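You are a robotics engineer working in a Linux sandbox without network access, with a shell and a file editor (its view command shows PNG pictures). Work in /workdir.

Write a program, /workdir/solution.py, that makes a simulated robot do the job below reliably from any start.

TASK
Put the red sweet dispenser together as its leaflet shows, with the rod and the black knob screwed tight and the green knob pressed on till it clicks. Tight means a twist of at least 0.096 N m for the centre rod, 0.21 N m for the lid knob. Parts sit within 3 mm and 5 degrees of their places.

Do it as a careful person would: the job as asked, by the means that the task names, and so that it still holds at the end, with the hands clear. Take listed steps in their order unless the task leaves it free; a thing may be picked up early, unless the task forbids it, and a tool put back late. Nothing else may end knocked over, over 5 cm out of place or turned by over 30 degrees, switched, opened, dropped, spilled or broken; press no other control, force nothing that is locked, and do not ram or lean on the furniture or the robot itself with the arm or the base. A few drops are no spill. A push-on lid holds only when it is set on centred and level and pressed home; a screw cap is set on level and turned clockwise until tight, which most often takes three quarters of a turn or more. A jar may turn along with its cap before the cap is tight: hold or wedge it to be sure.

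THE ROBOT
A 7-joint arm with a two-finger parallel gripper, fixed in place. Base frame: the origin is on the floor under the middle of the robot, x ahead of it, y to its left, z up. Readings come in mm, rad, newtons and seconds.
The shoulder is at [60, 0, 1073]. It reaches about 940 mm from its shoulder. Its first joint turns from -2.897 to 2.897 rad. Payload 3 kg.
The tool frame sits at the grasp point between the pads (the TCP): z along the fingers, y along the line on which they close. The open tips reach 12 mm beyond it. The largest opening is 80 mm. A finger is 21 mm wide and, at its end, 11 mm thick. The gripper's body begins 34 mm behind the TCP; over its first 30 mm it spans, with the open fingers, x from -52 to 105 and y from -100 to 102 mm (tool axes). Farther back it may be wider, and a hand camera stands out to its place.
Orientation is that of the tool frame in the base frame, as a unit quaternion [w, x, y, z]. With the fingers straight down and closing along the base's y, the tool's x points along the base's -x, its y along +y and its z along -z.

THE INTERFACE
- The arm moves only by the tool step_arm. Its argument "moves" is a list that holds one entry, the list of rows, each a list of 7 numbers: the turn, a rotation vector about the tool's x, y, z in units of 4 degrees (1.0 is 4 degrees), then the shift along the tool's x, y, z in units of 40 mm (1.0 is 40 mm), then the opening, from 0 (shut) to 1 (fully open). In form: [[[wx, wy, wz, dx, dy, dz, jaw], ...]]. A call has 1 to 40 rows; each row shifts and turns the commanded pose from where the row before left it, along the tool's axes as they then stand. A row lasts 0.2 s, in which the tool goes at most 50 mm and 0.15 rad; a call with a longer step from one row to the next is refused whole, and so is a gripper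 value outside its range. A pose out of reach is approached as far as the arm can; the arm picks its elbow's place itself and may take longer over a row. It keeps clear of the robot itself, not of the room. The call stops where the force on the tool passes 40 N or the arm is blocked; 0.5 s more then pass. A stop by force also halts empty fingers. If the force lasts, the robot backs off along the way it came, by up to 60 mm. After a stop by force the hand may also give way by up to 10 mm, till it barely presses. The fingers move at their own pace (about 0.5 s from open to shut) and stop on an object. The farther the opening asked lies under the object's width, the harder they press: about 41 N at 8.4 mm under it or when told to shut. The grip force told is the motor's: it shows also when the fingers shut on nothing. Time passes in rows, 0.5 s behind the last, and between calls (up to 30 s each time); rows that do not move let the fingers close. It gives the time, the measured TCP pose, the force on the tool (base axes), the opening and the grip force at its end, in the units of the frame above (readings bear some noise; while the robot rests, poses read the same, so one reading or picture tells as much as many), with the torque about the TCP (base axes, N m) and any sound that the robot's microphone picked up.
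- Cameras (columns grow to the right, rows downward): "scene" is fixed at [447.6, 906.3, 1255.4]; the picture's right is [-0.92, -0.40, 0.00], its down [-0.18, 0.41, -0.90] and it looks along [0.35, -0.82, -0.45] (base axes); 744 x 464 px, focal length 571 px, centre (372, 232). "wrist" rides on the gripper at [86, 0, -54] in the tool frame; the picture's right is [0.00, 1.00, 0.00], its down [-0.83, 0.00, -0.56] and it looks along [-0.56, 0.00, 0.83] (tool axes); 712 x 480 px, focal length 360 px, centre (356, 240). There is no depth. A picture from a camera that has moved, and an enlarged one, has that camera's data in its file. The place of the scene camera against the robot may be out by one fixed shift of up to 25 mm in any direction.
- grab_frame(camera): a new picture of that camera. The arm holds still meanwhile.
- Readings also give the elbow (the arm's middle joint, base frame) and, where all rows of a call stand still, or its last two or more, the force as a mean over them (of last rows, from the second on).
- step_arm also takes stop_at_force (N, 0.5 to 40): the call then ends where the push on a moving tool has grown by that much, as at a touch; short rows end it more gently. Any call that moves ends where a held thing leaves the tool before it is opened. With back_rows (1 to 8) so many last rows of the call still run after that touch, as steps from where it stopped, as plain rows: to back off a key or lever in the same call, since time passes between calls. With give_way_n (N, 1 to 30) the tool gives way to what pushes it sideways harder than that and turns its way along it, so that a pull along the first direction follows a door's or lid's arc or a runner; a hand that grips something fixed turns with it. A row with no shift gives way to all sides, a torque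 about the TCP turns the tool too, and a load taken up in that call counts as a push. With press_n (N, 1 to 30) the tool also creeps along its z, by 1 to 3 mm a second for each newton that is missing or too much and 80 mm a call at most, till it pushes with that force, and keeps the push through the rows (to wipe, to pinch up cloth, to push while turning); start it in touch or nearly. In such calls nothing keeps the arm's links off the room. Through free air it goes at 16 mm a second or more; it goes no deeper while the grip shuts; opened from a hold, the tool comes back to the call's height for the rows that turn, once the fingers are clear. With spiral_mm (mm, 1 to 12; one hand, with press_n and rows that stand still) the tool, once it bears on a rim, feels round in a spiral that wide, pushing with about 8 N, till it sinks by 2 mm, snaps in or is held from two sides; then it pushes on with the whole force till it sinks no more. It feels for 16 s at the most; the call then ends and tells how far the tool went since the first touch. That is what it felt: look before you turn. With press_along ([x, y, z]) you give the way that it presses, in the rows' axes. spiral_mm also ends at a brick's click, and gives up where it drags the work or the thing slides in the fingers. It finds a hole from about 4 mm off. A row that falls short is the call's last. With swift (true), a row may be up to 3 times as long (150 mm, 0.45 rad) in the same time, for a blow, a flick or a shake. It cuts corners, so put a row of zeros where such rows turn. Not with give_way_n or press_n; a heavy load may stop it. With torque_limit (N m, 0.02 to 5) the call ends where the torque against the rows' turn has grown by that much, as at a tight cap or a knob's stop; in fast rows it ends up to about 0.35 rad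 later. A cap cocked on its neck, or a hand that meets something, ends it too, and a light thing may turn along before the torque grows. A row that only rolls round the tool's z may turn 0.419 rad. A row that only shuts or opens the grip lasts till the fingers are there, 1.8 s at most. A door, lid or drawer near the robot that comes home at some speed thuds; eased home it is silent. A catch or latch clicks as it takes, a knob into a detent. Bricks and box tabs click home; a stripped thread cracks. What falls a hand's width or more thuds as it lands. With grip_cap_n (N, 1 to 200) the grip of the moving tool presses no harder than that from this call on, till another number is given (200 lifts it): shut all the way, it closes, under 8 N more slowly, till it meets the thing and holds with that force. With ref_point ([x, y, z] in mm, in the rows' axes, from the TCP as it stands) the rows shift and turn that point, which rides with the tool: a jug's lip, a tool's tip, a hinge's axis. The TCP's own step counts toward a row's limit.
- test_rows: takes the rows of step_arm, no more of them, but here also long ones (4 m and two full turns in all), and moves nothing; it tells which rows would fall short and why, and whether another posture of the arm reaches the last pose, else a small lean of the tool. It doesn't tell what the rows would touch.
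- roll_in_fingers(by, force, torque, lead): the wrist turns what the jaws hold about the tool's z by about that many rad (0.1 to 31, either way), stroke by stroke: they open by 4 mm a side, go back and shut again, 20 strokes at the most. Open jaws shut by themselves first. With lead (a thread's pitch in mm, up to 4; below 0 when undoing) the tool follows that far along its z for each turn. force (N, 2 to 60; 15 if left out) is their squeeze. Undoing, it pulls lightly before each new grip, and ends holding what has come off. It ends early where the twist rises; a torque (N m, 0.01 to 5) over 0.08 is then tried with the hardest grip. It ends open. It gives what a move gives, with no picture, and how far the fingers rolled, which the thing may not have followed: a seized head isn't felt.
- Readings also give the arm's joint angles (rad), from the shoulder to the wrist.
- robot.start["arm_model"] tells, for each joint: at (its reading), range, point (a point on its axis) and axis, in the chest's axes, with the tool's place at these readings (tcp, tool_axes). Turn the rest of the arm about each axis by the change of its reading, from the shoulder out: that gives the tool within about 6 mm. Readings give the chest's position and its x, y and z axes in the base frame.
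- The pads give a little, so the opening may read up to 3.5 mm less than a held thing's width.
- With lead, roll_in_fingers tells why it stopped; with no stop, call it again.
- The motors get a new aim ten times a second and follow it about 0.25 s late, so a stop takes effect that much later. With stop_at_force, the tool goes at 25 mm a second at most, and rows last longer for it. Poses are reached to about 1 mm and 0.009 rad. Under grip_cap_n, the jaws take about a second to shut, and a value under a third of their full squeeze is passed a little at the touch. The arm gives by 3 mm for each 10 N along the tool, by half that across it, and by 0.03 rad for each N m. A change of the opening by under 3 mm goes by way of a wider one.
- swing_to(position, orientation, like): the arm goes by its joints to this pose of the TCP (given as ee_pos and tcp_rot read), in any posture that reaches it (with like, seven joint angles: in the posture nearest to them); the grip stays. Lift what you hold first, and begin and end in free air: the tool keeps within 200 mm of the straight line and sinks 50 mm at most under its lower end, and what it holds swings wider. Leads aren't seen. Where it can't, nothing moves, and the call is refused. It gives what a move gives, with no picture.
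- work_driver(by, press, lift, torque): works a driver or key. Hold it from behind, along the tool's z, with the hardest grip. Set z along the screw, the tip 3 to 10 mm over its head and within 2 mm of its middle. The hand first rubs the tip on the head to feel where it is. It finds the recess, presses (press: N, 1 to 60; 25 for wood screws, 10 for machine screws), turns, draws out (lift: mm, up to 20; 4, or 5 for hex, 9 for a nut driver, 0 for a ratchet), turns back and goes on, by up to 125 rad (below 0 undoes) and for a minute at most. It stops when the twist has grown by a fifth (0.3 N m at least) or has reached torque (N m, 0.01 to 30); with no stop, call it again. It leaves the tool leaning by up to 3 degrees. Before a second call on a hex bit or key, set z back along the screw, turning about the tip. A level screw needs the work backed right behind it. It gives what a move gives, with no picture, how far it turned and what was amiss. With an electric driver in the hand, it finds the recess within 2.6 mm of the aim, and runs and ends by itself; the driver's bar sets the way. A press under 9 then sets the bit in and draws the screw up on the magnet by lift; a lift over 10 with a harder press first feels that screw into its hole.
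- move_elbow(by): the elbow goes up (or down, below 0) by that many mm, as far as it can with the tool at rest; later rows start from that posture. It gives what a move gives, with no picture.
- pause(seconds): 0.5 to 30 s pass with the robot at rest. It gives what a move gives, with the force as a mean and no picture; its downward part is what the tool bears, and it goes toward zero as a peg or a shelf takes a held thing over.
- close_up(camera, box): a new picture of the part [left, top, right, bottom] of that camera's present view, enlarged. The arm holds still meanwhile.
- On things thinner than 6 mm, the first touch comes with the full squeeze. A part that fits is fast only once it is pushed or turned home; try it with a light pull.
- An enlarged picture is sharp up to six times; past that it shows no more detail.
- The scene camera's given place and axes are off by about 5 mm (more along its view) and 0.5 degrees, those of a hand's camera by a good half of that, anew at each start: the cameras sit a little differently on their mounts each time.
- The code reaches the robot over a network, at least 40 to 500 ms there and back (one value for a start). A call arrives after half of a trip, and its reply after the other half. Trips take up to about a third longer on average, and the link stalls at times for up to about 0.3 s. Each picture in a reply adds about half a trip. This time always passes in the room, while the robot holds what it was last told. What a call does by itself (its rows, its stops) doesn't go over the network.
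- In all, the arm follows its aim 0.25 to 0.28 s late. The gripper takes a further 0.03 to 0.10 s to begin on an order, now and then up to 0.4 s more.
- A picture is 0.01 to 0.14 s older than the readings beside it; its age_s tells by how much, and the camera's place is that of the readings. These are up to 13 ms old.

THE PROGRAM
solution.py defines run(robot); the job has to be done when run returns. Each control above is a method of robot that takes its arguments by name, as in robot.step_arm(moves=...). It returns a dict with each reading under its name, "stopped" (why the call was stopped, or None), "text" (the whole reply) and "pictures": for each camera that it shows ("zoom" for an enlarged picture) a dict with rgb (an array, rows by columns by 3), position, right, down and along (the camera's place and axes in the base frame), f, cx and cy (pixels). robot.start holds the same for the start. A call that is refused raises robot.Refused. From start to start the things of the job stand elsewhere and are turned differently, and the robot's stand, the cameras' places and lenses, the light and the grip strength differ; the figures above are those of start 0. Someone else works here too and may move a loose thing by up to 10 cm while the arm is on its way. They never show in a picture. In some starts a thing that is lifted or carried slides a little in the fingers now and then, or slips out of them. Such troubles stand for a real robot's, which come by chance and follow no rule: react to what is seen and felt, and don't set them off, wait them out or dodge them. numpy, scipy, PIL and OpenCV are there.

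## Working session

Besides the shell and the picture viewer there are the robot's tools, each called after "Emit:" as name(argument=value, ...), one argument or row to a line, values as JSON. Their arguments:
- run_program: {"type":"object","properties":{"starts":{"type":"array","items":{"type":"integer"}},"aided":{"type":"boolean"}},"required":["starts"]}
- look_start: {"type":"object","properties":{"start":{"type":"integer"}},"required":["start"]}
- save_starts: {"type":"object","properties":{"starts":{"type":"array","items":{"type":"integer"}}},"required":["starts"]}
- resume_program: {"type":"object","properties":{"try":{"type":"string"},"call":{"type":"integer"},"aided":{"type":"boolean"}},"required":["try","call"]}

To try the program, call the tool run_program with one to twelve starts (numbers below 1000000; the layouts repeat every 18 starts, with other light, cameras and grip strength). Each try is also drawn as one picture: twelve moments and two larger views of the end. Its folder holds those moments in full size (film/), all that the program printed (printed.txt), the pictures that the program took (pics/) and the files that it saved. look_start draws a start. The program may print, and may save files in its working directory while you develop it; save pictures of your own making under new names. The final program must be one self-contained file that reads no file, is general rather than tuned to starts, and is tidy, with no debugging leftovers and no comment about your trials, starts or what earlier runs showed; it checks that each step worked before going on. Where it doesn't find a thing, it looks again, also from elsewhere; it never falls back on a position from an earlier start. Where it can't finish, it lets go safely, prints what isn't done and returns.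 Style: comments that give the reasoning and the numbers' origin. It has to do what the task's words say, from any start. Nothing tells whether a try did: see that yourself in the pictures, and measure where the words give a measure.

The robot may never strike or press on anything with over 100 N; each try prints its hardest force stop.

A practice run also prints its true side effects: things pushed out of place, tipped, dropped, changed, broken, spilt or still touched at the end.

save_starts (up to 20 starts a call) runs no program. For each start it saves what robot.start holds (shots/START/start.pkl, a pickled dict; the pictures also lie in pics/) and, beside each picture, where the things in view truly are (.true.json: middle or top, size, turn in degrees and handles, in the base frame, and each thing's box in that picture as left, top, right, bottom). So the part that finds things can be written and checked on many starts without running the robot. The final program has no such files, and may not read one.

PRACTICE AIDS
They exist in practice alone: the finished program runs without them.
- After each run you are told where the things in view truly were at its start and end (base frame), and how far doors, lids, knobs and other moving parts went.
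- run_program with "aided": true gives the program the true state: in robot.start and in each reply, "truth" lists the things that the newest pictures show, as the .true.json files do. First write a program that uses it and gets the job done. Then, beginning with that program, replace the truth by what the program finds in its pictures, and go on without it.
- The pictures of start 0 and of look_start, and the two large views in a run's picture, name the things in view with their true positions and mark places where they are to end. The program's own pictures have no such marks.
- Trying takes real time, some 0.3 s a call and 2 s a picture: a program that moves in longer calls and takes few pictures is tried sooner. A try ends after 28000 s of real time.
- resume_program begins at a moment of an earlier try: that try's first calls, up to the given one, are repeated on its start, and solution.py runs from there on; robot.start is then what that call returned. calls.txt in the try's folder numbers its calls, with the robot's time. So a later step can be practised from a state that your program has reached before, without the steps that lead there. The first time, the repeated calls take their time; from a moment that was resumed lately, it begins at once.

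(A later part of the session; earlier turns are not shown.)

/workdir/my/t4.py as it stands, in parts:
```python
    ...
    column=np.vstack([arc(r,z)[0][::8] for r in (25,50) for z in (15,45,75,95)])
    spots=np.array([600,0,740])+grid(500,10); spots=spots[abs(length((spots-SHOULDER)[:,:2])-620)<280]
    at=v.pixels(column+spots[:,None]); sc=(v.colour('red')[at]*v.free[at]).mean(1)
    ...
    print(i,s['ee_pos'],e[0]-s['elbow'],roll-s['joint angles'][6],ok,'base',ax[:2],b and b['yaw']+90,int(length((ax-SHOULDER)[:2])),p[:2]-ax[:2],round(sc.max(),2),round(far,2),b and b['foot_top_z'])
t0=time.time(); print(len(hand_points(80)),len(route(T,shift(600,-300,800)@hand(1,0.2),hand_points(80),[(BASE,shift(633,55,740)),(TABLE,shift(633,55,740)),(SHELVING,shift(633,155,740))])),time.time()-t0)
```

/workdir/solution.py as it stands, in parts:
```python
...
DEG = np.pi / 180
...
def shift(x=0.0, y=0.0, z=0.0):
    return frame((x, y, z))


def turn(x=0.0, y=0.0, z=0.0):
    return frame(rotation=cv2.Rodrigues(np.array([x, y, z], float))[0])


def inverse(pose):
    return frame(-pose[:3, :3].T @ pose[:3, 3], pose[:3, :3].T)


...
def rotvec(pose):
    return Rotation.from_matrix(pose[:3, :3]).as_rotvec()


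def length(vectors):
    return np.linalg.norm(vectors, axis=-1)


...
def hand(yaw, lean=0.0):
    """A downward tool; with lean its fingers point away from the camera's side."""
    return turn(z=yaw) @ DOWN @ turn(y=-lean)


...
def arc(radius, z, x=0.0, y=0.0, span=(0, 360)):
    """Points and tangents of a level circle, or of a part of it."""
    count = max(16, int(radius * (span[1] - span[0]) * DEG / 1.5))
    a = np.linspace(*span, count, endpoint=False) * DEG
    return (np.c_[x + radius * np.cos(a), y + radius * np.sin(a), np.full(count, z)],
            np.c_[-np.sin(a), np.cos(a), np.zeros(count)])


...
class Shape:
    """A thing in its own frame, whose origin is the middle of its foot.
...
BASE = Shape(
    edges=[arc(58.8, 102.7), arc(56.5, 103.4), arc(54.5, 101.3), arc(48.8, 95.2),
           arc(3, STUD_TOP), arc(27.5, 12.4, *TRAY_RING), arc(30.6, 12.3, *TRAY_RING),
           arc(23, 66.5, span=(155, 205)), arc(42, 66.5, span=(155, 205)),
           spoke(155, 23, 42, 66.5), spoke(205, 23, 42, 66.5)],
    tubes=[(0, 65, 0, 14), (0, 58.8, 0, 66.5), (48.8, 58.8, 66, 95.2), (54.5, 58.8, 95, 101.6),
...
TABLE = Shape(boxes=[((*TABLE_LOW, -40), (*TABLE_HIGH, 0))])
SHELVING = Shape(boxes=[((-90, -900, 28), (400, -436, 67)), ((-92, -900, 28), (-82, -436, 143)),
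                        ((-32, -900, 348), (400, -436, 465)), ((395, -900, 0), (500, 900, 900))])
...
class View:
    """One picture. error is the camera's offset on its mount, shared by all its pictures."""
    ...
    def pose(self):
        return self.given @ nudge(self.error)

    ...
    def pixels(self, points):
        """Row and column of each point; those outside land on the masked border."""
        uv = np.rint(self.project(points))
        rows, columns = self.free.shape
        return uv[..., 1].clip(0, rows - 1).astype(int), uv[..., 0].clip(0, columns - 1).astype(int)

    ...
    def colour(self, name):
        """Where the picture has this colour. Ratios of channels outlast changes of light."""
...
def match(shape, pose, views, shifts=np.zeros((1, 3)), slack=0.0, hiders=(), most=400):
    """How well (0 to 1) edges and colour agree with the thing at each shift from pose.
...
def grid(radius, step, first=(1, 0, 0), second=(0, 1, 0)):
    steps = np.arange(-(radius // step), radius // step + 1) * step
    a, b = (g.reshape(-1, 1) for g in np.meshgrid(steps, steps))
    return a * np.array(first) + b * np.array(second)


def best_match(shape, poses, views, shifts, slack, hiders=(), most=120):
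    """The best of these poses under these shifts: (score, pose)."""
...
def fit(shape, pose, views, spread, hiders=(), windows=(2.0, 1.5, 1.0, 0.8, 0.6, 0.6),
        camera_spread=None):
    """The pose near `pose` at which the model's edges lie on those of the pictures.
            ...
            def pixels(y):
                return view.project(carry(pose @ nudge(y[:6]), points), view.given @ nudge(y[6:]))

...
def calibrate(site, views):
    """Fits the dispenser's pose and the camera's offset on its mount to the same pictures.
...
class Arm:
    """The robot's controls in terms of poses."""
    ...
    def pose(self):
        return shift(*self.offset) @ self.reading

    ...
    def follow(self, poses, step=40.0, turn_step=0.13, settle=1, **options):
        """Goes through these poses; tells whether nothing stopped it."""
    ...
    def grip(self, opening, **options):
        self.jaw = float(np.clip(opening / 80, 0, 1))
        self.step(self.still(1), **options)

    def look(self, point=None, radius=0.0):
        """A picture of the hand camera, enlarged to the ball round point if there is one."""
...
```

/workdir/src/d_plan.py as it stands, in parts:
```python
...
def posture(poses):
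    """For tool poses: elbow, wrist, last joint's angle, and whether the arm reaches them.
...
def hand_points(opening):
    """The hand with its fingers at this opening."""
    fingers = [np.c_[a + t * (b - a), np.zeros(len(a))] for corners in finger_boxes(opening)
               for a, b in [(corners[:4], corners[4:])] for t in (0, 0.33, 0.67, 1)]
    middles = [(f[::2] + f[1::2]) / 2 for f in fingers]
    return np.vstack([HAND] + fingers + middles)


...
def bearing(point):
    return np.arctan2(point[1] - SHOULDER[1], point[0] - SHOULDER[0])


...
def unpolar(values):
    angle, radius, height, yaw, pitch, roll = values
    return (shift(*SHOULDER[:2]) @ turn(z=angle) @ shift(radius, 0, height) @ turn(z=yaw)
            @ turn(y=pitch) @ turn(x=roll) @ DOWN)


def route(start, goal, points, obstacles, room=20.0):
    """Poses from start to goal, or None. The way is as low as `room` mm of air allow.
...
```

```bash
cd /workdir; sed -i 's/spots=np.array(\[600,0,740\])+grid(500,10)/spots=np.array([60,0,740])+grid(900,15)/; s/shift(633,155,740)/shift(633,55,740)/; s/shift(600,-300,800)/shift(600,-250,800)/' my/t4.py; python3 my/t4.py | cut -d']' -f5-
```

```text
 base [0. 0.] None 60 [765.  45.] 0.98 0.7 None
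 base [633.5  54.5] 0.0 576 [ 26.5 -69.5] 0.99 0.86 [740.0, 851.0]
 base [0. 0.] None 60 [375. 540.] 0.96 0.79 None
 base [ 521.55 -374.31] -45.0 594 [-11.55 -30.69] 0.97 0.78 [740.0, 851.0]
 base [515.31 238.55] 45.0 514 [39.69  1.45] 0.92 0.74 [740.0, 851.0]
 base [338.31 557.55] 45.0 623 [ 6.69 -2.55] 0.96 0.68 [740.0, 851.0]
 base [338.31 557.55] 45.0 623 [36.69 12.45] 0.89 0.79 [740.0, 851.0]
 base [409.31 557.55] 45.0 657 [115.69  12.45] 0.94 0.82 [740.0, 851.0]
 base [374.31 451.55] 45.0 550 [  0.69 -16.55] 0.91 0.75 [740.0, 851.0]
 base [0. 0.] None 60 [585. 105.] 0.96 0.69 None
 base [409.31 486.55] 45.0 598 [40.69 -6.55] 0.98 0.77 [740.0, 851.0]
 base [338.31 486.55] 45.0 560 [ 21.69 -21.55] 0.98 0.68 [740.0, 851.0]
 base [338.31 557.55] 45.0 623 [ 6.69 -2.55] 0.98 0.69 [740.0, 851.0]
 base [409.31 557.55] 45.0 657 [10.69 12.45] 0.94 0.84 [740.0, 851.0]
 base [0. 0.] None 60 [780.   0.] 0.92 0.82 None
 base [268.31 557.55] 45.0 595 [-13.31  42.45] 0.95 0.78 [740.0, 851.0]
 base [303.31 592.55] 45.0 640 [-3.31  7.45] 0.96 0.74 [740.0, 851.0]
 base [ 557.55 -268.31] -45.0 565 [ 42.45 -31.69] 0.91 0.78 [740.0, 851.0]
600 18 0.016137123107910156
```

```bash
cd /workdir; cat > my/x3.py <<'E'
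np.set_printoptions(precision=2,suppress=True,linewidth=170)
def show(T): return np.r_[T[:3,3],rotvec(T)/DEG]
TABLE_HEIGHT=740.0
def reddest(views):
    column = np.vstack([arc(r, z)[0][::8] for r in (25, 50) for z in (15, 45, 75, 95)])
    spots = (*SHOULDER[:2], TABLE_HEIGHT) + grid(900, 12)
    spots = spots[length((spots - SHOULDER)[:, :2]) < 900]
    score = np.ones(len(spots))
    for view in views:
        at = view.pixels(column + spots[:, None])
        score *= (view.colour("red")[at] * view.free[at]).mean(1)
    return spots[score > 0.95 * score.max()].mean(0) if 0 else spots[score.argmax()]
def run(robot):
    a=Arm(robot); a.grip(80)
    obst=[(Shape(boxes=[((-2000,-2000,0),(2000,2000,120))]),shift(0,0,740))]
    def go(T):
        p=route(a.aim,T,hand_points(80),obst)
        if p is None: print('no route',show(T)); return False
        ok=a.follow(p[1::2]+p[-1:],step=48,turn_step=.145,rest=2)
        e,W,roll,_=posture(a.pose[None])
        print(ok,'err',show(a.pose@inverse(T))[3:],a.pose[:3,3]-T[:3,3],'elbow',e[0]-a.reply['elbow'],'roll',roll-a.reply['joint angles'][6],a.reply['joint angles'])
        return ok
    scene=View(robot.start['pictures']['scene'],np.zeros(6))
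    g=reddest([scene])
    go(unpolar([bearing(g),400,1070,0,0,0])); v=a.look()
    g=reddest([scene,v])
    s,site=best_match(BASE,[shift(*g)@turn(z=k*DEG) for k in range(0,360,5)],[v],grid(42,3),2)
    site=fit(BASE,site,[v],np.array([4,4,0,0,0,4]),windows=(4,3,2,2))
    print('first',g,s,show(site))
    V=[]
    for yaw,lean,x,z in [(0,-20,-30,220),(85,0,0,140),(0,0,0,140),(-85,0,0,140),(0,25,0,160)]:
        if go(shift(*site[:3,3])@turn(z=bearing(site[:3,3]))@shift(x,0,z)@hand(yaw*DEG,lean*DEG)):
            V.append(a.look())
            if len(V)==1:
                s,site=best_match(BASE,[site@turn(z=k*DEG) for k in range(-8,9,2)],V,grid(15,1.5),1); print('second',s,show(site))
                obst=[(BASE,site),(TABLE,site),(SHELVING,site)]
    site=calibrate(site,V); print('site',show(site),a.error[:3],a.error[3:]/DEG,a.offset,[round(match(BASE,site,[v],slack=.5)[0],2) for v in V])
    for y in (0,245,-245):
        if go(site@shift(-150,y,340)@hand(0,-15*DEG)): a.look()
    np.save('cal.npy',np.r_[site.ravel(),a.error])
E
cat src/*.py my/x3.py > solution.py
```

```text
(no output)
```

Emit:
run_program(
  starts=[0,1,2,3,4,5,6,7,8],
  aided=true,
)

```text
start 0: the program ran to its end; ended at 43 s after 19 calls; force stops 0; side effects: none; picture: runs/010_start0/film.png
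truly, at the start (base frame, mm): drive gear middle [660.0, -276.0, 750.0], turned -153.0 degrees; portion wheel middle [608.0, 404.0, 753.0], turned -157.0 degrees; guard plate middle [628.0, 247.0, 747.0], turned -129.0 degrees; dispenser drum middle [860.0, 402.0, 795.0], turned -66.0 degrees; dispenser lid middle [808.0, 253.0, 752.0], turned -90.0 degrees; catch cup middle [638.0, -147.0, 757.0], turned -160.0 degrees; centre rod middle [846.0, -200.0, 816.0], turned -83.0 degrees; lid knob middle [853.0, 14.0, 750.0], turned -159.0 degrees; turning knob middle [718.0, -184.0, 752.0], turned -17.0 degrees
truly, at the end (base frame, mm): drive gear middle [660.0, -276.0, 750.0], turned -153.0 degrees; portion wheel middle [608.0, 404.0, 753.0], turned -157.0 degrees; guard plate middle [628.0, 247.0, 747.0], turned -129.0 degrees; dispenser drum middle [860.0, 402.0, 795.0], turned -66.0 degrees; dispenser lid middle [808.0, 253.0, 752.0], turned -90.0 degrees; catch cup middle [638.0, -147.0, 757.0], turned -160.0 degrees; centre rod middle [846.0, -200.0, 816.0], turned -83.0 degrees; lid knob middle [853.0, 14.0, 750.0], turned -159.0 degrees; turning knob middle [718.0, -184.0, 752.0], turned -17.0 degrees; dispenser base middle [694.0, 81.0, 795.0], turned -90.0 degrees; peg board middle [838.0, -143.0, 754.0], turned -83.0 degrees
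True err [ 0.23 -0.11 -0.21] [-0.88 -0.76  2.  ] elbow [-5.47 59.21  5.03] roll [-0.16] [0.466, -0.49, -0.372, 2.529, -0.192, 1.08, 0.161]
first [744. 108. 740.] 0.8412164865946379 [731.22 100.3  740.     0.     0.    -0.23]
True err [-0.11 -0.03  0.14] [-0.96  0.58 -3.98] elbow [  7.21 -40.37   6.27] roll [0.13] [0.429, 0.677, -0.384, 1.381, 0.215, 1.478, -0.126]
second 0.8392040149393091 [732.22 102.3  740.     0.     0.     1.77]
True err [-0.17  0.32 -0.17] [-0.2   0.14  0.84] elbow [ 2.66 -9.15  2.79] roll [0.04] [0.22, 0.625, -0.079, 1.674, 0.059, 0.852, -1.515]
True err [0.23 0.02 0.18] [ 0.62 -0.42 -1.24] elbow [  7.19 -48.51   6.93] roll [0.16] [0.445, 0.658, -0.344, 1.669, 0.281, 0.862, -0.171]
True err [ 0.18 -0.14 -0.01] [-0.16  0.85 -0.87] elbow [ 11.8  -90.56  16.58] roll [0.29] [0.663, 0.73, -0.609, 1.658, 0.506, 0.911, 1.19]
True err [-0.41  0.07  0.07] [ 0.94  0.57 -0.16] elbow [  5.03 -31.74   1.78] roll [0.25] [0.37, 0.504, -0.199, 2.011, 0.312, 0.211, -0.23]
site [734.54 105.97 743.16   0.     0.     1.18] [ 4.14  1.2  -3.32] [-0.28 -0.4   0.46] [-1.07  0.43 -0.38] [np.float64(0.81), np.float64(0.63), np.float64(0.62), np.float64(0.66), np.float64(0.78)]
True err [-0.06 -0.05  0.1 ] [-1.14  0.75 -2.64] elbow [  2.03 -11.67   2.81] roll [0.03] [0.522, 0.117, -0.358, 1.864, 0.075, 1.428, 0.119]
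True err [-0.08 -0.18 -0.02] [-0.49 -0.25 -1.04] elbow [  7.02 -13.52   2.3 ] roll [0.05] [0.738, 0.389, -0.234, 1.485, 0.208, 1.513, 0.452]
True err [-0.08 -0.18 -0.02] [-0.96 -0.68  0.19] elbow [ -4.96 -21.15  -0.02] roll [0.06] [0.278, 0.169, -0.553, 1.812, 0.01, 1.433, -0.304]

start 1: the program ran to its end; ended at 39 s after 19 calls; force stops 0; side effects: none; picture: runs/010_start1/film.png
truly, at the start (base frame, mm): drive gear middle [592.0, -215.0, 750.0], turned 85.0 degrees; portion wheel middle [565.0, 394.0, 753.0], turned -167.0 degrees; guard plate middle [489.0, 240.0, 747.0], turned 118.0 degrees; dispenser drum middle [834.0, 360.0, 795.0], turned -113.0 degrees; dispenser lid middle [653.0, 223.0, 752.0], turned -124.0 degrees; catch cup middle [474.0, -155.0, 757.0], turned 50.0 degrees; centre rod middle [712.0, -238.0, 816.0], turned -77.0 degrees; lid knob middle [706.0, -330.0, 750.0], turned 166.0 degrees; turning knob middle [646.0, -322.0, 752.0], turned -113.0 degrees; dispenser base middle [594.0, 31.0, 795.0], turned -90.0 degrees; peg board middle [699.0, -182.0, 754.0], turned -77.0 degrees
truly, at the end (base frame, mm): drive gear middle [592.0, -215.0, 750.0], turned 85.0 degrees; portion wheel middle [565.0, 394.0, 753.0], turned -167.0 degrees; guard plate middle [489.0, 240.0, 747.0], turned 118.0 degrees; dispenser drum middle [834.0, 360.0, 795.0], turned -113.0 degrees; dispenser lid middle [653.0, 223.0, 752.0], turned -124.0 degrees; catch cup middle [474.0, -155.0, 757.0], turned 50.0 degrees; centre rod middle [712.0, -238.0, 816.0], turned -77.0 degrees; lid knob middle [706.0, -330.0, 750.0], turned 166.0 degrees; turning knob middle [646.0, -322.0, 752.0], turned -113.0 degrees; peg board middle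 [699.0, -182.0, 754.0], turned -77.0 degrees; dispenser base middle [594.0, 31.0, 795.0], turned -90.0 degrees
True err [-0.   -0.11  0.34] [-0.02 -0.   -0.4 ] elbow [-2.   -8.43  0.48] roll [0.03] [-0.093, -0.452, 0.066, 2.534, 0.033, 1.056, -0.033]
first [636.  48. 740.] 0.8370534880618914 [635.21  57.03 740.     0.     0.    -0.18]
True err [-0.08  0.05 -0.18] [ 0.2   0.64 -0.51] elbow [-2.03 10.14  0.77] roll [-0.03] [-0.024, 0.328, 0.136, 1.883, -0.04, 1.286, 0.033]
second 0.8487995198079232 [633.52  56.84 740.     0.     0.    -0.18]
True err [-0.08  0.24 -0.34] [ 0.14 -1.39  0.24] elbow [-3.09 31.54  1.63] roll [-0.13] [-0.218, 0.377, 0.318, 2.121, -0.188, 0.674, -1.351]
True err [-0.1  -0.23  0.41] [ 0.07 -0.97  0.61] elbow [-1.6   7.33 -0.13] roll [-0.03] [0.019, 0.356, 0.08, 2.129, -0.047, 0.654, 0.026]
True err [ 0.16  0.02 -0.11] [-0.12 -0.72  0.15] elbow [  1.76 -16.11   0.95] roll [0.06] [0.255, 0.36, -0.157, 2.126, 0.093, 0.661, 1.421]
True err [-0.03  0.15 -0.27] [ 0.4  -1.19  0.16] elbow [-0.79 16.2   1.77] roll [-0.2] [-0.059, 0.269, 0.117, 2.402, -0.255, 0.042, 0.204]
site [633.39  54.59 739.98   0.     0.    -0.1 ] [-1.71 -0.   -1.31] [ 0.21 -0.15 -0.1 ] [ 0.03 -0.42 -0.44] [np.float64(0.87), np.float64(0.79), np.float64(0.83), np.float64(0.8), np.float64(0.87)]
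True err [ 0.18 -0.05 -0.27] [-1.57 -1.38 -0.22] elbow [  0.55 -19.22   1.66] roll [0.05] [-0.159, -0.223, 0.255, 2.246, 0.084, 1.374, 0.061]
True err [-0.1  -0.05  0.23] [-0.2  -0.47  1.03] elbow [-3.45  3.97 -0.98] roll [-0.02] [0.073, 0.042, 0.499, 1.963, 0.124, 1.365, 0.536]
True err [ 0.01 -0.05  0.22] [ 0.22  0.46 -0.03] elbow [-1.04  0.2  -0.91] roll [-0.] [-0.368, -0.113, -0.012, 2.138, -0.101, 1.361, -0.349]

start 2: the program ran to its end; ended at 47 s after 19 calls; force stops 0; side effects: none; picture: runs/010_start2/film.png
truly, at the start (base frame, mm): drive gear middle [484.0, 304.0, 750.0], turned -84.0 degrees; portion wheel middle [133.0, 743.0, 753.0], turned -146.0 degrees; guard plate middle [174.0, 586.0, 747.0], turned -124.0 degrees; dispenser drum middle [243.0, 834.0, 795.0], turned 122.0 degrees; dispenser lid middle [312.0, 690.0, 752.0], turned -37.0 degrees; catch cup middle [589.0, 243.0, 757.0], turned -117.0 degrees; centre rod middle [660.0, 298.0, 816.0], turned -46.0 degrees; lid knob middle [665.0, 399.0, 750.0], turned 4.0 degrees; turning knob middle [562.0, 489.0, 752.0], turned -146.0 degrees
truly, at the end (base frame, mm): drive gear middle [484.0, 304.0, 750.0], turned -84.0 degrees; portion wheel middle [133.0, 743.0, 753.0], turned -146.0 degrees; guard plate middle [174.0, 586.0, 747.0], turned -124.0 degrees; dispenser drum middle [243.0, 834.0, 795.0], turned 122.0 degrees; dispenser lid middle [312.0, 690.0, 752.0], turned -37.0 degrees; catch cup middle [589.0, 243.0, 757.0], turned -117.0 degrees; centre rod middle [660.0, 298.0, 816.0], turned -46.0 degrees; lid knob middle [665.0, 399.0, 750.0], turned 4.0 degrees; turning knob middle [562.0, 489.0, 752.0], turned -146.0 degrees; peg board middle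 [620.0, 339.0, 754.0], turned -46.0 degrees; dispenser base middle [363.0, 477.0, 795.0], turned -45.0 degrees
True err [ 0.1   0.05 -0.29] [-1.9  -0.37  0.2 ] elbow [-0.8  -3.43  0.9 ] roll [0.] [0.991, -0.454, 0.01, 2.536, 0.009, 1.059, 0.003]
first [372. 540. 740.] 0.8343183940242763 [376.47 520.11 740.     0.     0.    40.35]
True err [0.02 0.23 0.04] [ 0.77  0.6  -0.23] elbow [-2.23  0.85  1.16] roll [-0.01] [0.984, 0.415, 0.044, 1.744, -0.014, 1.333, 0.007]
second 0.86796852074163 [375.47 523.61 740.     0.     0.    44.35]
True err [ 0.11 -0.04  0.32] [-0.36 -0.57  0.2 ] elbow [-23.85  16.58  -0.9 ] roll [-0.11] [0.787, 0.45, 0.248, 1.99, -0.164, 0.717, -1.382]
True err [-0.1  -0.06  0.15] [ 0.61 -1.42 -0.16] elbow [-1.21  0.64  0.97] roll [-0.01] [1.007, 0.44, 0.019, 1.991, -0.014, 0.71, 0.005]
True err [ 0.09 -0.14  0.05] [-0.02 -0.27  0.32] elbow [ 25.51 -14.27  -1.03] roll [0.11] [1.257, 0.452, -0.237, 1.986, 0.155, 0.719, 1.379]
True err [-0.03 -0.09  0.06] [-0.07 -0.49 -0.46] elbow [-6.76  7.61  2.45] roll [-0.12] [0.93, 0.34, 0.075, 2.286, -0.157, 0.079, 0.12]
site [372.92 522.36 740.16   0.     0.    45.05] [ 1.01 -0.94 -1.01] [ 0.19  0.1  -0.17] [-0.72  0.66 -0.09] [np.float64(0.89), np.float64(0.77), np.float64(0.86), np.float64(0.82), np.float64(0.89)]
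True err [-0.17 -0.13  0.19] [-0.46  0.44 -0.85] elbow [ 5.59 -1.57 -1.25] roll [0.01] [0.923, -0.105, 0.152, 2.128, 0.086, 1.37, 0.255]
True err [-0.17 -0.13  0.19] [ 0.19 -0.29 -2.12] elbow [-22.77   2.32  -0.39] roll [-0.06] [1.136, 0.262, 0.365, 1.698, 0.075, 1.4, 0.689]
True err [-0.17 -0.13  0.19] [-1.45 -0.57  1.81] elbow [-2.07  4.77 -2.35] roll [-0.01] [0.719, -0.148, -0.122, 2.169, -0.072, 1.375, -0.166]

start 3: the program ran to its end; ended at 48 s after 19 calls; force stops 0; side effects: none; picture: runs/010_start3/film.png
truly, at the start (base frame, mm): drive gear middle [314.0, -445.0, 750.0], turned 68.0 degrees; portion wheel middle [625.0, -34.0, 753.0], turned 7.0 degrees; guard plate middle [540.0, -131.0, 747.0], turned 138.0 degrees; dispenser drum middle [834.0, -241.0, 795.0], turned -126.0 degrees; dispenser lid middle [641.0, -220.0, 752.0], turned -46.0 degrees; catch cup middle [217.0, -506.0, 757.0], turned 70.0 degrees; centre rod middle [396.0, -644.0, 816.0], turned -134.0 degrees; lid knob middle [304.0, -575.0, 750.0], turned -160.0 degrees; turning knob middle [325.0, -703.0, 752.0], turned -88.0 degrees; dispenser base middle [477.0, -363.0, 795.0], turned -135.0 degrees
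truly, at the end (base frame, mm): drive gear middle [314.0, -445.0, 750.0], turned 68.0 degrees; portion wheel middle [625.0, -34.0, 753.0], turned 7.0 degrees; guard plate middle [540.0, -131.0, 747.0], turned 138.0 degrees; dispenser drum middle [834.0, -241.0, 795.0], turned -126.0 degrees; dispenser lid middle [641.0, -220.0, 752.0], turned -46.0 degrees; catch cup middle [217.0, -506.0, 757.0], turned 70.0 degrees; centre rod middle [396.0, -644.0, 816.0], turned -134.0 degrees; lid knob middle [304.0, -575.0, 750.0], turned -160.0 degrees; turning knob middle [325.0, -703.0, 752.0], turned -88.0 degrees; dispenser base middle [477.0, -363.0, 795.0], turned -135.0 degrees; peg board middle [437.0, -602.0, 754.0], turned -134.0 degrees
True err [-0.08 -0.21 -0.02] [ 0.11 -0.02 -0.2 ] elbow [30.75 37.59  3.43] roll [-0.13] [-0.422, -0.475, -0.314, 2.532, -0.161, 1.065, 0.133]
first [ 528. -372.  740.] 0.8503408029878619 [ 519.43 -369.31  740.      0.      0.    -45.19]
True err [0.03 0.25 0.14] [-0.25  0.8  -1.67] elbow [-20.76 -22.9    1.83] roll [0.08] [-0.374, 0.377, -0.335, 1.834, 0.112, 1.306, -0.084]
second 0.8763175270108042 [ 523.18 -373.06  740.      0.      0.    -45.19]
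True err [ 0.09 -0.21 -0.1 ] [ 0.14 -0.35  0.72] elbow [-6.15 -9.25 -1.32] roll [0.04] [-0.593, 0.405, -0.087, 2.051, 0.059, 0.688, -1.525]
True err [ 0.29  0.14 -0.05] [ 0.24 -0.23 -0.  ] elbow [-22.55 -30.98   0.15] roll [0.14] [-0.354, 0.426, -0.332, 2.046, 0.211, 0.705, -0.143]
True err [0.1  0.05 0.05] [-0.49 -0.07  0.42] elbow [-45.98 -58.55  11.74] roll [0.26] [-0.112, 0.48, -0.583, 2.039, 0.389, 0.735, 1.222]
True err [-0.29  0.1  -0.24] [-0.26 -0.2   0.08] elbow [ -9.83 -10.77  -1.22] roll [0.17] [-0.548, 0.309, -0.105, 2.34, 0.185, 0.058, -0.141]
site [ 521.93 -372.62  739.91    0.      0.    -44.86] [-1.32 -0.71  0.8 ] [-0.04  0.11 -0.4 ] [-0.05  0.63 -0.52] [np.float64(0.85), np.float64(0.8), np.float64(0.84), np.float64(0.8), np.float64(0.89)]
True err [-0.01  0.16  0.17] [-0.05  0.25 -0.32] elbow [ 8.65  9.68 -2.47] roll [-0.03] [-0.4, -0.162, -0.246, 2.185, -0.003, 1.375, 0.143]
True err [-0.01  0.16  0.17] [0.14 1.22 0.71] elbow [-0.74  0.18  0.79] roll [0.01] [-0.185, 0.093, -0.037, 1.894, 0.143, 1.382, 0.513]
True err [-0.01  0.16  0.17] [ 0.24 -0.13 -0.5 ] elbow [ 7.47  7.76 -0.9 ] roll [-0.03] [-0.637, -0.077, -0.49, 2.089, -0.127, 1.372, -0.302]

start 4: the program ran to its end; ended at 42 s after 19 calls; force stops 0; side effects: none; picture: runs/010_start4/film.png
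truly, at the start (base frame, mm): drive gear middle [626.0, 84.0, 750.0], turned 20.0 degrees; portion wheel middle [280.0, 399.0, 753.0], turned 20.0 degrees; guard plate middle [387.0, 285.0, 747.0], turned -132.0 degrees; dispenser drum middle [373.0, 528.0, 795.0], turned -85.0 degrees; dispenser lid middle [477.0, 399.0, 752.0], turned 137.0 degrees; catch cup middle [705.0, -64.0, 757.0], turned -91.0 degrees; centre rod middle [781.0, 114.0, 816.0], turned -48.0 degrees; lid knob middle [537.0, 47.0, 750.0], turned 122.0 degrees; turning knob middle [867.0, 31.0, 752.0], turned -17.0 degrees; dispenser base middle [504.0, 194.0, 795.0], turned -45.0 degrees
truly, at the end (base frame, mm): drive gear middle [626.0, 84.0, 750.0], turned 20.0 degrees; portion wheel middle [280.0, 399.0, 753.0], turned 20.0 degrees; guard plate middle [387.0, 285.0, 747.0], turned -132.0 degrees; dispenser drum middle [373.0, 528.0, 795.0], turned -85.0 degrees; dispenser lid middle [477.0, 399.0, 752.0], turned 137.0 degrees; catch cup middle [705.0, -64.0, 757.0], turned -91.0 degrees; centre rod middle [781.0, 114.0, 816.0], turned -48.0 degrees; lid knob middle [537.0, 47.0, 750.0], turned 122.0 degrees; turning knob middle [867.0, 31.0, 752.0], turned -17.0 degrees; dispenser base middle [504.0, 194.0, 795.0], turned -45.0 degrees; peg board middle [742.0, 157.0, 754.0], turned -48.0 degrees
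True err [0.11 0.03 0.19] [-0.84  0.53  1.  ] elbow [ 10.84 -29.35  -0.16] roll [0.09] [0.229, -0.463, 0.202, 2.532, 0.106, 1.066, -0.089]
first [528. 240. 740.] 0.8756689342403629 [519.39 238.7  740.     0.     0.    44.93]
True err [-0.02  0.03 -0.2 ] [ 0.87 -0.84 -0.71] elbow [-6.5  10.82 -0.02] roll [-0.03] [0.222, 0.162, 0.264, 2.124, -0.04, 1.211, 0.035]
second 0.8364305722288915 [516.89 239.2  740.     0.     0.    44.93]
True err [-0.03 -0.25  0.05] [ 0.67 -0.01 -1.26] elbow [-10.65  24.77   2.2 ] roll [-0.12] [0.086, 0.237, 0.386, 2.347, -0.166, 0.576, -1.365]
True err [ 0.14 -0.08 -0.09] [-0.13 -0.01  0.09] elbow [-5.37 14.39 -2.05] roll [-0.06] [0.279, 0.218, 0.199, 2.351, -0.075, 0.578, 0.056]
True err [ 0.    0.   -0.02] [-0.12  0.23  0.51] elbow [-0.82  2.47 -0.94] roll [-0.] [0.466, 0.215, 0.017, 2.347, -0.007, 0.579, 1.489]
True err [-0.13 -0.24 -0.07] [-0.19  0.28  0.79] elbow [-9.1  16.87 -2.13] roll [-0.43] [0.244, 0.145, 0.148, 2.592, -0.469, -0.035, 0.379]
site [516.92 240.26 741.76   0.     0.    45.34] [ 0.9  -0.14 -3.47] [ 0.   -0.01  0.03] [ 0.36  0.14 -0.3 ] [np.float64(0.86), np.float64(0.72), np.float64(0.63), np.float64(0.66), np.float64(0.82)]
True err [ 0.09  0.09 -0.3 ] [ 0.27 -0.72  2.13] elbow [ 22.97 -60.18   6.62] roll [0.16] [-0.105, -0.435, 0.463, 2.403, 0.07, 1.368, -0.511]
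True err [-0.19  0.    0.14] [-0.89  0.55 -0.55] elbow [102.54 -77.76  27.9 ] roll [0.32] [0.201, -0.606, 0.714, 2.442, 0.374, 1.473, -0.117]
True err [-0.19  0.    0.14] [ 0.41 -0.13  2.28] elbow [1.76 2.77 1.59] roll [-0.01] [-0.291, 0.037, 0.286, 1.965, -0.204, 1.33, -0.728]

start 5: the program ran to its end; ended at 42 s after 19 calls; force stops 0; side effects: none; picture: runs/010_start5/film.png
truly, at the start (base frame, mm): drive gear middle [427.0, 327.0, 750.0], turned 57.0 degrees; portion wheel middle [34.0, 653.0, 753.0], turned 54.0 degrees; guard plate middle [142.0, 560.0, 747.0], turned -54.0 degrees; dispenser drum middle [139.0, 800.0, 795.0], turned 167.0 degrees; dispenser lid middle [256.0, 687.0, 752.0], turned -55.0 degrees; catch cup middle [545.0, 300.0, 757.0], turned -21.0 degrees; centre rod middle [585.0, 407.0, 816.0], turned -53.0 degrees; lid knob middle [515.0, 375.0, 750.0], turned -68.0 degrees; turning knob middle [544.0, 199.0, 752.0], turned -123.0 degrees; dispenser base middle [327.0, 513.0, 795.0], turned -45.0 degrees
truly, at the end (base frame, mm): drive gear middle [427.0, 327.0, 750.0], turned 57.0 degrees; portion wheel middle [34.0, 653.0, 753.0], turned 54.0 degrees; guard plate middle [142.0, 560.0, 747.0], turned -54.0 degrees; dispenser drum middle [139.0, 800.0, 795.0], turned 167.0 degrees; dispenser lid middle [256.0, 687.0, 752.0], turned -55.0 degrees; catch cup middle [545.0, 300.0, 757.0], turned -21.0 degrees; centre rod middle [585.0, 407.0, 816.0], turned -53.0 degrees; lid knob middle [515.0, 375.0, 750.0], turned -68.0 degrees; turning knob middle [544.0, 199.0, 752.0], turned -123.0 degrees; peg board middle [551.0, 454.0, 754.0], turned -53.0 degrees; dispenser base middle [327.0, 513.0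, 795.0], turned -45.0 degrees
True err [-0.06  0.1   0.14] [-0.26 -1.09 -0.4 ] elbow [-16.79   8.51  -1.  ] roll [-0.05] [1.26, -0.456, -0.119, 2.536, -0.061, 1.059, 0.049]
first [336. 576. 740.] 0.797687074829932 [337.86 554.52 740.     0.     0.    44.99]
True err [-0.12  0.22 -0.07] [-1.38 -0.26 -0.88] elbow [ 9.37 -4.35  0.76] roll [0.03] [1.208, 0.447, -0.119, 1.7, 0.051, 1.351, -0.033]
second 0.847873816193144 [338.46 559.32 740.     0.     0.    44.99]
True err [ 0.16 -0.28 -0.11] [0.41 0.62 0.99] elbow [-10.85   6.54  -0.05] roll [-0.05] [1.0, 0.475, 0.115, 1.934, -0.084, 0.733, -1.424]
True err [0.04 0.16 0.06] [ 1.61  0.91 -0.69] elbow [20.01 -8.81  1.04] roll [0.08] [1.262, 0.483, -0.164, 1.927, 0.119, 0.74, -0.082]
True err [ 0.13  0.09 -0.1 ] [ 1.69  0.03 -0.46] elbow [ 51.41 -23.74   5.5 ] roll [0.19] [1.499, 0.518, -0.417, 1.922, 0.298, 0.761, 1.288]
True err [-0.03 -0.15 -0.03] [ 1.16  0.58 -0.57] elbow [-1.3   1.42  0.08] roll [0.01] [1.11, 0.368, -0.003, 2.238, -0.003, 0.099, 0.002]
site [337.93 557.99 739.52   0.     0.    44.85] [ 0.53 -1.68 -0.49] [-0.04 -0.13  0.05] [ 0.01  0.36 -0.51] [np.float64(0.87), np.float64(0.75), np.float64(0.87), np.float64(0.82), np.float64(0.88)]
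True err [ 0.11 -0.04 -0.05] [ 0.83  1.36 -0.52] elbow [-0.86  1.28  0.18] roll [-0.] [1.197, -0.051, -0.028, 2.068, 0.101, 1.365, 0.356]
True err [ 0.22  0.   -0.06] [ 0.85 -0.11 -0.42] elbow [-4.79  1.98 -1.51] roll [-0.02] [1.45, 0.354, 0.08, 1.545, 0.15, 1.436, 0.712]
True err [ 0.22  0.   -0.06] [0.67 0.   0.38] elbow [-13.96  15.3   -0.3 ] roll [-0.04] [1.028, -0.173, -0.325, 2.19, -0.07, 1.375, -0.044]

start 6: the program ran to its end; ended at 39 s after 19 calls; force stops 0; side effects: none; picture: runs/010_start6/film.png
truly, at the start (base frame, mm): drive gear middle [387.0, 346.0, 750.0], turned -163.0 degrees; portion wheel middle [42.0, 650.0, 753.0], turned -45.0 degrees; guard plate middle [149.0, 567.0, 747.0], turned -56.0 degrees; dispenser drum middle [144.0, 789.0, 795.0], turned 120.0 degrees; dispenser lid middle [277.0, 704.0, 752.0], turned -45.0 degrees; catch cup middle [495.0, 262.0, 757.0], turned 48.0 degrees; centre rod middle [649.0, 359.0, 816.0], turned -42.0 degrees; lid knob middle [698.0, 383.0, 750.0], turned -84.0 degrees; turning knob middle [394.0, 651.0, 752.0], turned -109.0 degrees; peg board middle [605.0, 397.0, 754.0], turned -42.0 degrees; dispenser base middle [327.0, 513.0, 795.0], turned -45.0 degrees
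truly, at the end (base frame, mm): drive gear middle [387.0, 346.0, 750.0], turned -163.0 degrees; portion wheel middle [42.0, 650.0, 753.0], turned -45.0 degrees; guard plate middle [149.0, 567.0, 747.0], turned -56.0 degrees; dispenser drum middle [144.0, 789.0, 795.0], turned 120.0 degrees; dispenser lid middle [277.0, 704.0, 752.0], turned -45.0 degrees; catch cup middle [495.0, 262.0, 757.0], turned 48.0 degrees; centre rod middle [649.0, 359.0, 816.0], turned -42.0 degrees; lid knob middle [698.0, 383.0, 750.0], turned -84.0 degrees; turning knob middle [394.0, 651.0, 752.0], turned -109.0 degrees; peg board middle [605.0, 397.0, 754.0], turned -42.0 degrees; dispenser base middle [327.0, 513.0, 795.0], turned -45.0 degrees
True err [-0.2  -0.11 -0.15] [-0.05  1.29 -0.7 ] elbow [ 25.44 -15.41   0.58] roll [0.08] [0.836, -0.454, 0.195, 2.529, 0.094, 1.061, -0.075]
first [348. 564. 740.] 0.82452914499133 [338.83 557.91 740.     0.     0.    44.78]
True err [ 0.32 -0.15  0.26] [ 0.29  0.66 -2.14] elbow [-26.5   10.49   2.98] roll [-0.08] [0.881, 0.471, 0.267, 1.682, -0.112, 1.351, 0.073]
second 0.873889555822329 [339.83 559.91 740.     0.     0.    44.78]
True err [ 0.14  0.08 -0.13] [-2.04 -1.53  1.73] elbow [-50.58  26.3    5.72] roll [-0.21] [0.675, 0.518, 0.461, 1.929, -0.321, 0.764, -1.271]
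True err [-0.08  0.35  0.05] [-0.69 -0.67  1.93] elbow [-24.47  11.35  -1.39] roll [-0.1] [0.904, 0.483, 0.215, 1.925, -0.14, 0.75, 0.089]
True err [ 0.25  0.07 -0.01] [-0.75 -0.39  0.46] elbow [10.36 -4.57  2.09] roll [0.02] [1.168, 0.475, -0.063, 1.93, 0.045, 0.735, 1.456]
True err [-0.05  0.1   0.11] [-1.09  0.24  1.22] elbow [-24.86  11.84   1.86] roll [-0.27] [0.871, 0.377, 0.197, 2.224, -0.347, 0.122, 0.267]
site [339.78 557.13 736.89   0.     0.    44.33] [-0.11 -5.24  0.76] [-0.08 -0.25  0.41] [ 0.21 -0.08 -0.12] [np.float64(0.86), np.float64(0.69), np.float64(0.75), np.float64(0.77), np.float64(0.77)]
True err [-0.09 -0.02  0.01] [ 0.62 -0.09  2.6 ] elbow [ 3.2  -5.45 -1.12] roll [0.01] [0.81, -0.052, 0.353, 2.068, 0.117, 1.37, 0.347]
True err [-0.09 -0.02  0.01] [-0.83 -1.45  0.36] elbow [-41.24   2.46   2.68] roll [-0.12] [1.091, 0.401, 0.518, 1.539, -0.005, 1.433, 0.82]
True err [-0.09 -0.02  0.01] [-0.56 -1.03 -0.13] elbow [ 7.11 -5.36  0.43] roll [0.02] [0.517, -0.171, 0.164, 2.206, 0.0, 1.367, -0.099]

start 7: the program ran to its end; ended at 42 s after 19 calls; force stops 0; side effects: none; picture: runs/010_start7/film.png
truly, at the start (base frame, mm): drive gear middle [494.0, 283.0, 750.0], turned 69.0 degrees; portion wheel middle [105.0, 698.0, 753.0], turned 88.0 degrees; guard plate middle [197.0, 577.0, 747.0], turned 11.0 degrees; dispenser drum middle [262.0, 853.0, 795.0], turned -32.0 degrees; dispenser lid middle [348.0, 723.0, 752.0], turned -34.0 degrees; catch cup middle [575.0, 194.0, 757.0], turned -133.0 degrees; centre rod middle [676.0, 357.0, 816.0], turned -44.0 degrees; lid knob middle [567.0, 352.0, 750.0], turned 28.0 degrees; turning knob middle [750.0, 416.0, 752.0], turned -125.0 degrees; dispenser base middle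 [398.0, 513.0, 795.0], turned -45.0 degrees
truly, at the end (base frame, mm): drive gear middle [494.0, 283.0, 750.0], turned 69.0 degrees; portion wheel middle [105.0, 698.0, 753.0], turned 88.0 degrees; guard plate middle [197.0, 577.0, 747.0], turned 11.0 degrees; dispenser drum middle [262.0, 853.0, 795.0], turned -32.0 degrees; dispenser lid middle [348.0, 723.0, 752.0], turned -34.0 degrees; catch cup middle [575.0, 194.0, 757.0], turned -133.0 degrees; centre rod middle [676.0, 357.0, 816.0], turned -44.0 degrees; lid knob middle [567.0, 352.0, 750.0], turned 28.0 degrees; turning knob middle [750.0, 416.0, 752.0], turned -125.0 degrees; peg board middle [634.0, 397.0, 754.0], turned -44.0 degrees; dispenser base middle [398.0, 513.0, 795.0], turned -45.0 degrees
True err [ 0.21  0.1  -0.01] [-0.69 -0.65 -1.1 ] elbow [-12.86  12.29  -0.95] roll [-0.05] [1.019, -0.456, -0.12, 2.538, -0.058, 1.056, 0.049]
first [420. 576. 740.] 0.8415366146458583 [407.12 557.29 740.     0.     0.    45.32]
True err [-0.03 -0.12  0.01] [-0.7  -1.18 -0.27] elbow [ 8.61 -5.74 -0.72] roll [0.03] [1.091, 0.559, -0.096, 1.518, 0.045, 1.417, -0.028]
second 0.885342136854742 [408.12 556.79 740.     0.     0.    45.32]
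True err [-0.22  0.07 -0.18] [ 0.54 -0.73  0.12] elbow [-19.02  11.7    3.19] roll [-0.08] [0.867, 0.564, 0.159, 1.789, -0.122, 0.801, -1.405]
True err [-0.06  0.1   0.17] [1.47 0.36 0.44] elbow [12.1  -8.74  0.63] roll [0.04] [1.103, 0.562, -0.101, 1.784, 0.075, 0.801, -0.049]
True err [-0.08  0.14  0.08] [ 0.8  -1.04 -0.03] elbow [ 39.9  -26.55   4.85] roll [0.17] [1.34, 0.592, -0.367, 1.784, 0.279, 0.82, 1.307]
True err [-0.17  0.1  -0.08] [1.48 0.05 0.07] elbow [ 0.8  -0.73 -3.49] roll [0.] [1.012, 0.436, -0.002, 2.117, 0.003, 0.155, -0.003]
site [409.49 557.49 739.89   0.     0.    45.54] [-1.36  1.95  0.56] [ 0.16 -0.03 -0.38] [ 0.12 -0.14 -0.16] [np.float64(0.89), np.float64(0.76), np.float64(0.86), np.float64(0.83), np.float64(0.82)]
True err [ 0.16  0.03 -0.09] [0.79 0.53 0.05] elbow [-2.29 -0.67  2.72] roll [0.] [1.063, 0.042, -0.014, 1.953, 0.068, 1.398, 0.234]
True err [ 0.16  0.03 -0.09] [-0.73 -3.29  2.  ] elbow [-9.    4.66  1.07] roll [-0.02] [1.323, 0.36, 0.108, 1.525, 0.117, 1.47, 0.609]
True err [ 0.16  0.03 -0.09] [ 2.4   0.02 -0.83] elbow [-0.64 -0.99  0.93] roll [0.] [0.782, 0.021, -0.182, 1.983, -0.045, 1.395, -0.18]

start 8: the program ran to its end; ended at 40 s after 19 calls; force stops 0; side effects: none; picture: runs/010_start8/film.png
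truly, at the start (base frame, mm): drive gear middle [429.0, 242.0, 750.0], turned 55.0 degrees; portion wheel middle [113.0, 646.0, 753.0], turned 58.0 degrees; guard plate middle [198.0, 495.0, 747.0], turned 170.0 degrees; dispenser drum middle [260.0, 767.0, 795.0], turned -161.0 degrees; dispenser lid middle [306.0, 604.0, 752.0], turned -45.0 degrees; catch cup middle [489.0, 159.0, 757.0], turned -64.0 degrees; centre rod middle [593.0, 253.0, 816.0], turned -45.0 degrees; lid knob middle [619.0, 361.0, 750.0], turned 10.0 degrees; turning knob middle [701.0, 336.0, 752.0], turned 45.0 degrees; dispenser base middle [363.0, 407.0, 795.0], turned -45.0 degrees
truly, at the end (base frame, mm): drive gear middle [429.0, 242.0, 750.0], turned 55.0 degrees; portion wheel middle [113.0, 646.0, 753.0], turned 58.0 degrees; guard plate middle [198.0, 495.0, 747.0], turned 170.0 degrees; dispenser drum middle [260.0, 767.0, 795.0], turned -161.0 degrees; dispenser lid middle [306.0, 604.0, 752.0], turned -45.0 degrees; catch cup middle [489.0, 159.0, 757.0], turned -64.0 degrees; centre rod middle [593.0, 253.0, 816.0], turned -45.0 degrees; lid knob middle [619.0, 361.0, 750.0], turned 10.0 degrees; turning knob middle [701.0, 336.0, 752.0], turned 45.0 degrees; peg board middle [552.0, 294.0, 754.0], turned -45.0 degrees; dispenser base middle [363.0, 407.0, 795.0], turned -45.0 degrees
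True err [ 0.09 -0.21 -0.06] [ 0.45 -0.36  0.3 ] elbow [-39.8   34.27   5.29] roll [-0.15] [1.215, -0.48, -0.344, 2.531, -0.182, 1.07, 0.152]
first [384. 444. 740.] 0.8502901160464186 [374.08 447.44 740.     0.     0.    44.99]
True err [0.02 0.27 0.08] [ 0.42  0.42 -0.96] elbow [ 19.18 -11.33  -0.59] roll [0.06] [1.278, 0.251, -0.337, 2.012, 0.082, 1.246, -0.065]
second 0.8810684273709484 [374.08 449.69 740.     0.     0.    46.99]
True err [-0.04 -0.11  0.05] [-0.22  0.01  0.62] elbow [13.84 -7.62 -2.32] roll [0.05] [1.101, 0.291, -0.138, 2.234, 0.065, 0.62, -1.527]
True err [ 0.15 -0.05  0.21] [-0.99 -0.59  0.48] elbow [ 30.93 -16.98   2.91] roll [0.14] [1.346, 0.309, -0.379, 2.234, 0.194, 0.625, -0.14]
True err [-0.06 -0.22 -0.2 ] [-0.9  -0.14  0.16] elbow [ 53.9  -33.71   8.96] roll [0.24] [1.583, 0.358, -0.613, 2.222, 0.333, 0.651, 1.255]
True err [-0.16  0.01  0.09] [-0.02 -0.56  0.15] elbow [ 7.74 -5.92 -1.07] roll [0.12] [1.056, 0.208, -0.068, 2.505, 0.155, -0.003, -0.126]
site [373.47 451.92 740.2    0.     0.    46.93] [0.89 1.62 0.82] [-0.11  0.24 -0.09] [-0.37  0.58 -0.42] [np.float64(0.9), np.float64(0.8), np.float64(0.84), np.float64(0.8), np.float64(0.89)]
True err [-0.17  0.07 -0.1 ] [ 0.2  -0.46 -0.31] elbow [-16.2   10.9    2.63] roll [-0.05] [1.225, -0.295, -0.213, 2.318, -0.009, 1.372, 0.215]
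True err [ 0.08  0.06 -0.12] [0.47 0.38 0.81] elbow [ 0.17  2.58 -1.35] roll [0.] [1.393, 0.003, 0.059, 2.007, 0.159, 1.344, 0.581]
True err [ 0.08  0.06 -0.12] [-0.45 -0.26  0.28] elbow [-14.58  35.02   2.81] roll [-0.1] [0.986, -0.255, -0.49, 2.251, -0.195, 1.372, -0.23]
```

```bash
cd /workdir
cat > my/quiet.py <<'E'
_log=open('log.txt','w')
def print(*a,**k):
    import builtins
    builtins.print(*a,file=_log,flush=True)
E
cat src/*.py my/quiet.py my/x3.py > solution.py; ls runs/010_start0 runs/010_start0/pics
```

```text
runs/010_start0:
cal.npy
calls.txt
film
film.png
pics
printed.txt
solution.py

runs/010_start0/pics:
000_scene.json
000_scene.png
000_wrist.json
000_wrist.png
003_wrist.json
003_wrist.png
007_wrist.json
007_wrist.png
009_wrist.json
009_wrist.png
012_wrist.json
012_wrist.png
015_wrist.json
015_wrist.png
017_wrist.json
017_wrist.png
020_wrist.json
020_wrist.png
022_wrist.json
022_wrist.png
025_wrist.json
025_wrist.png
```

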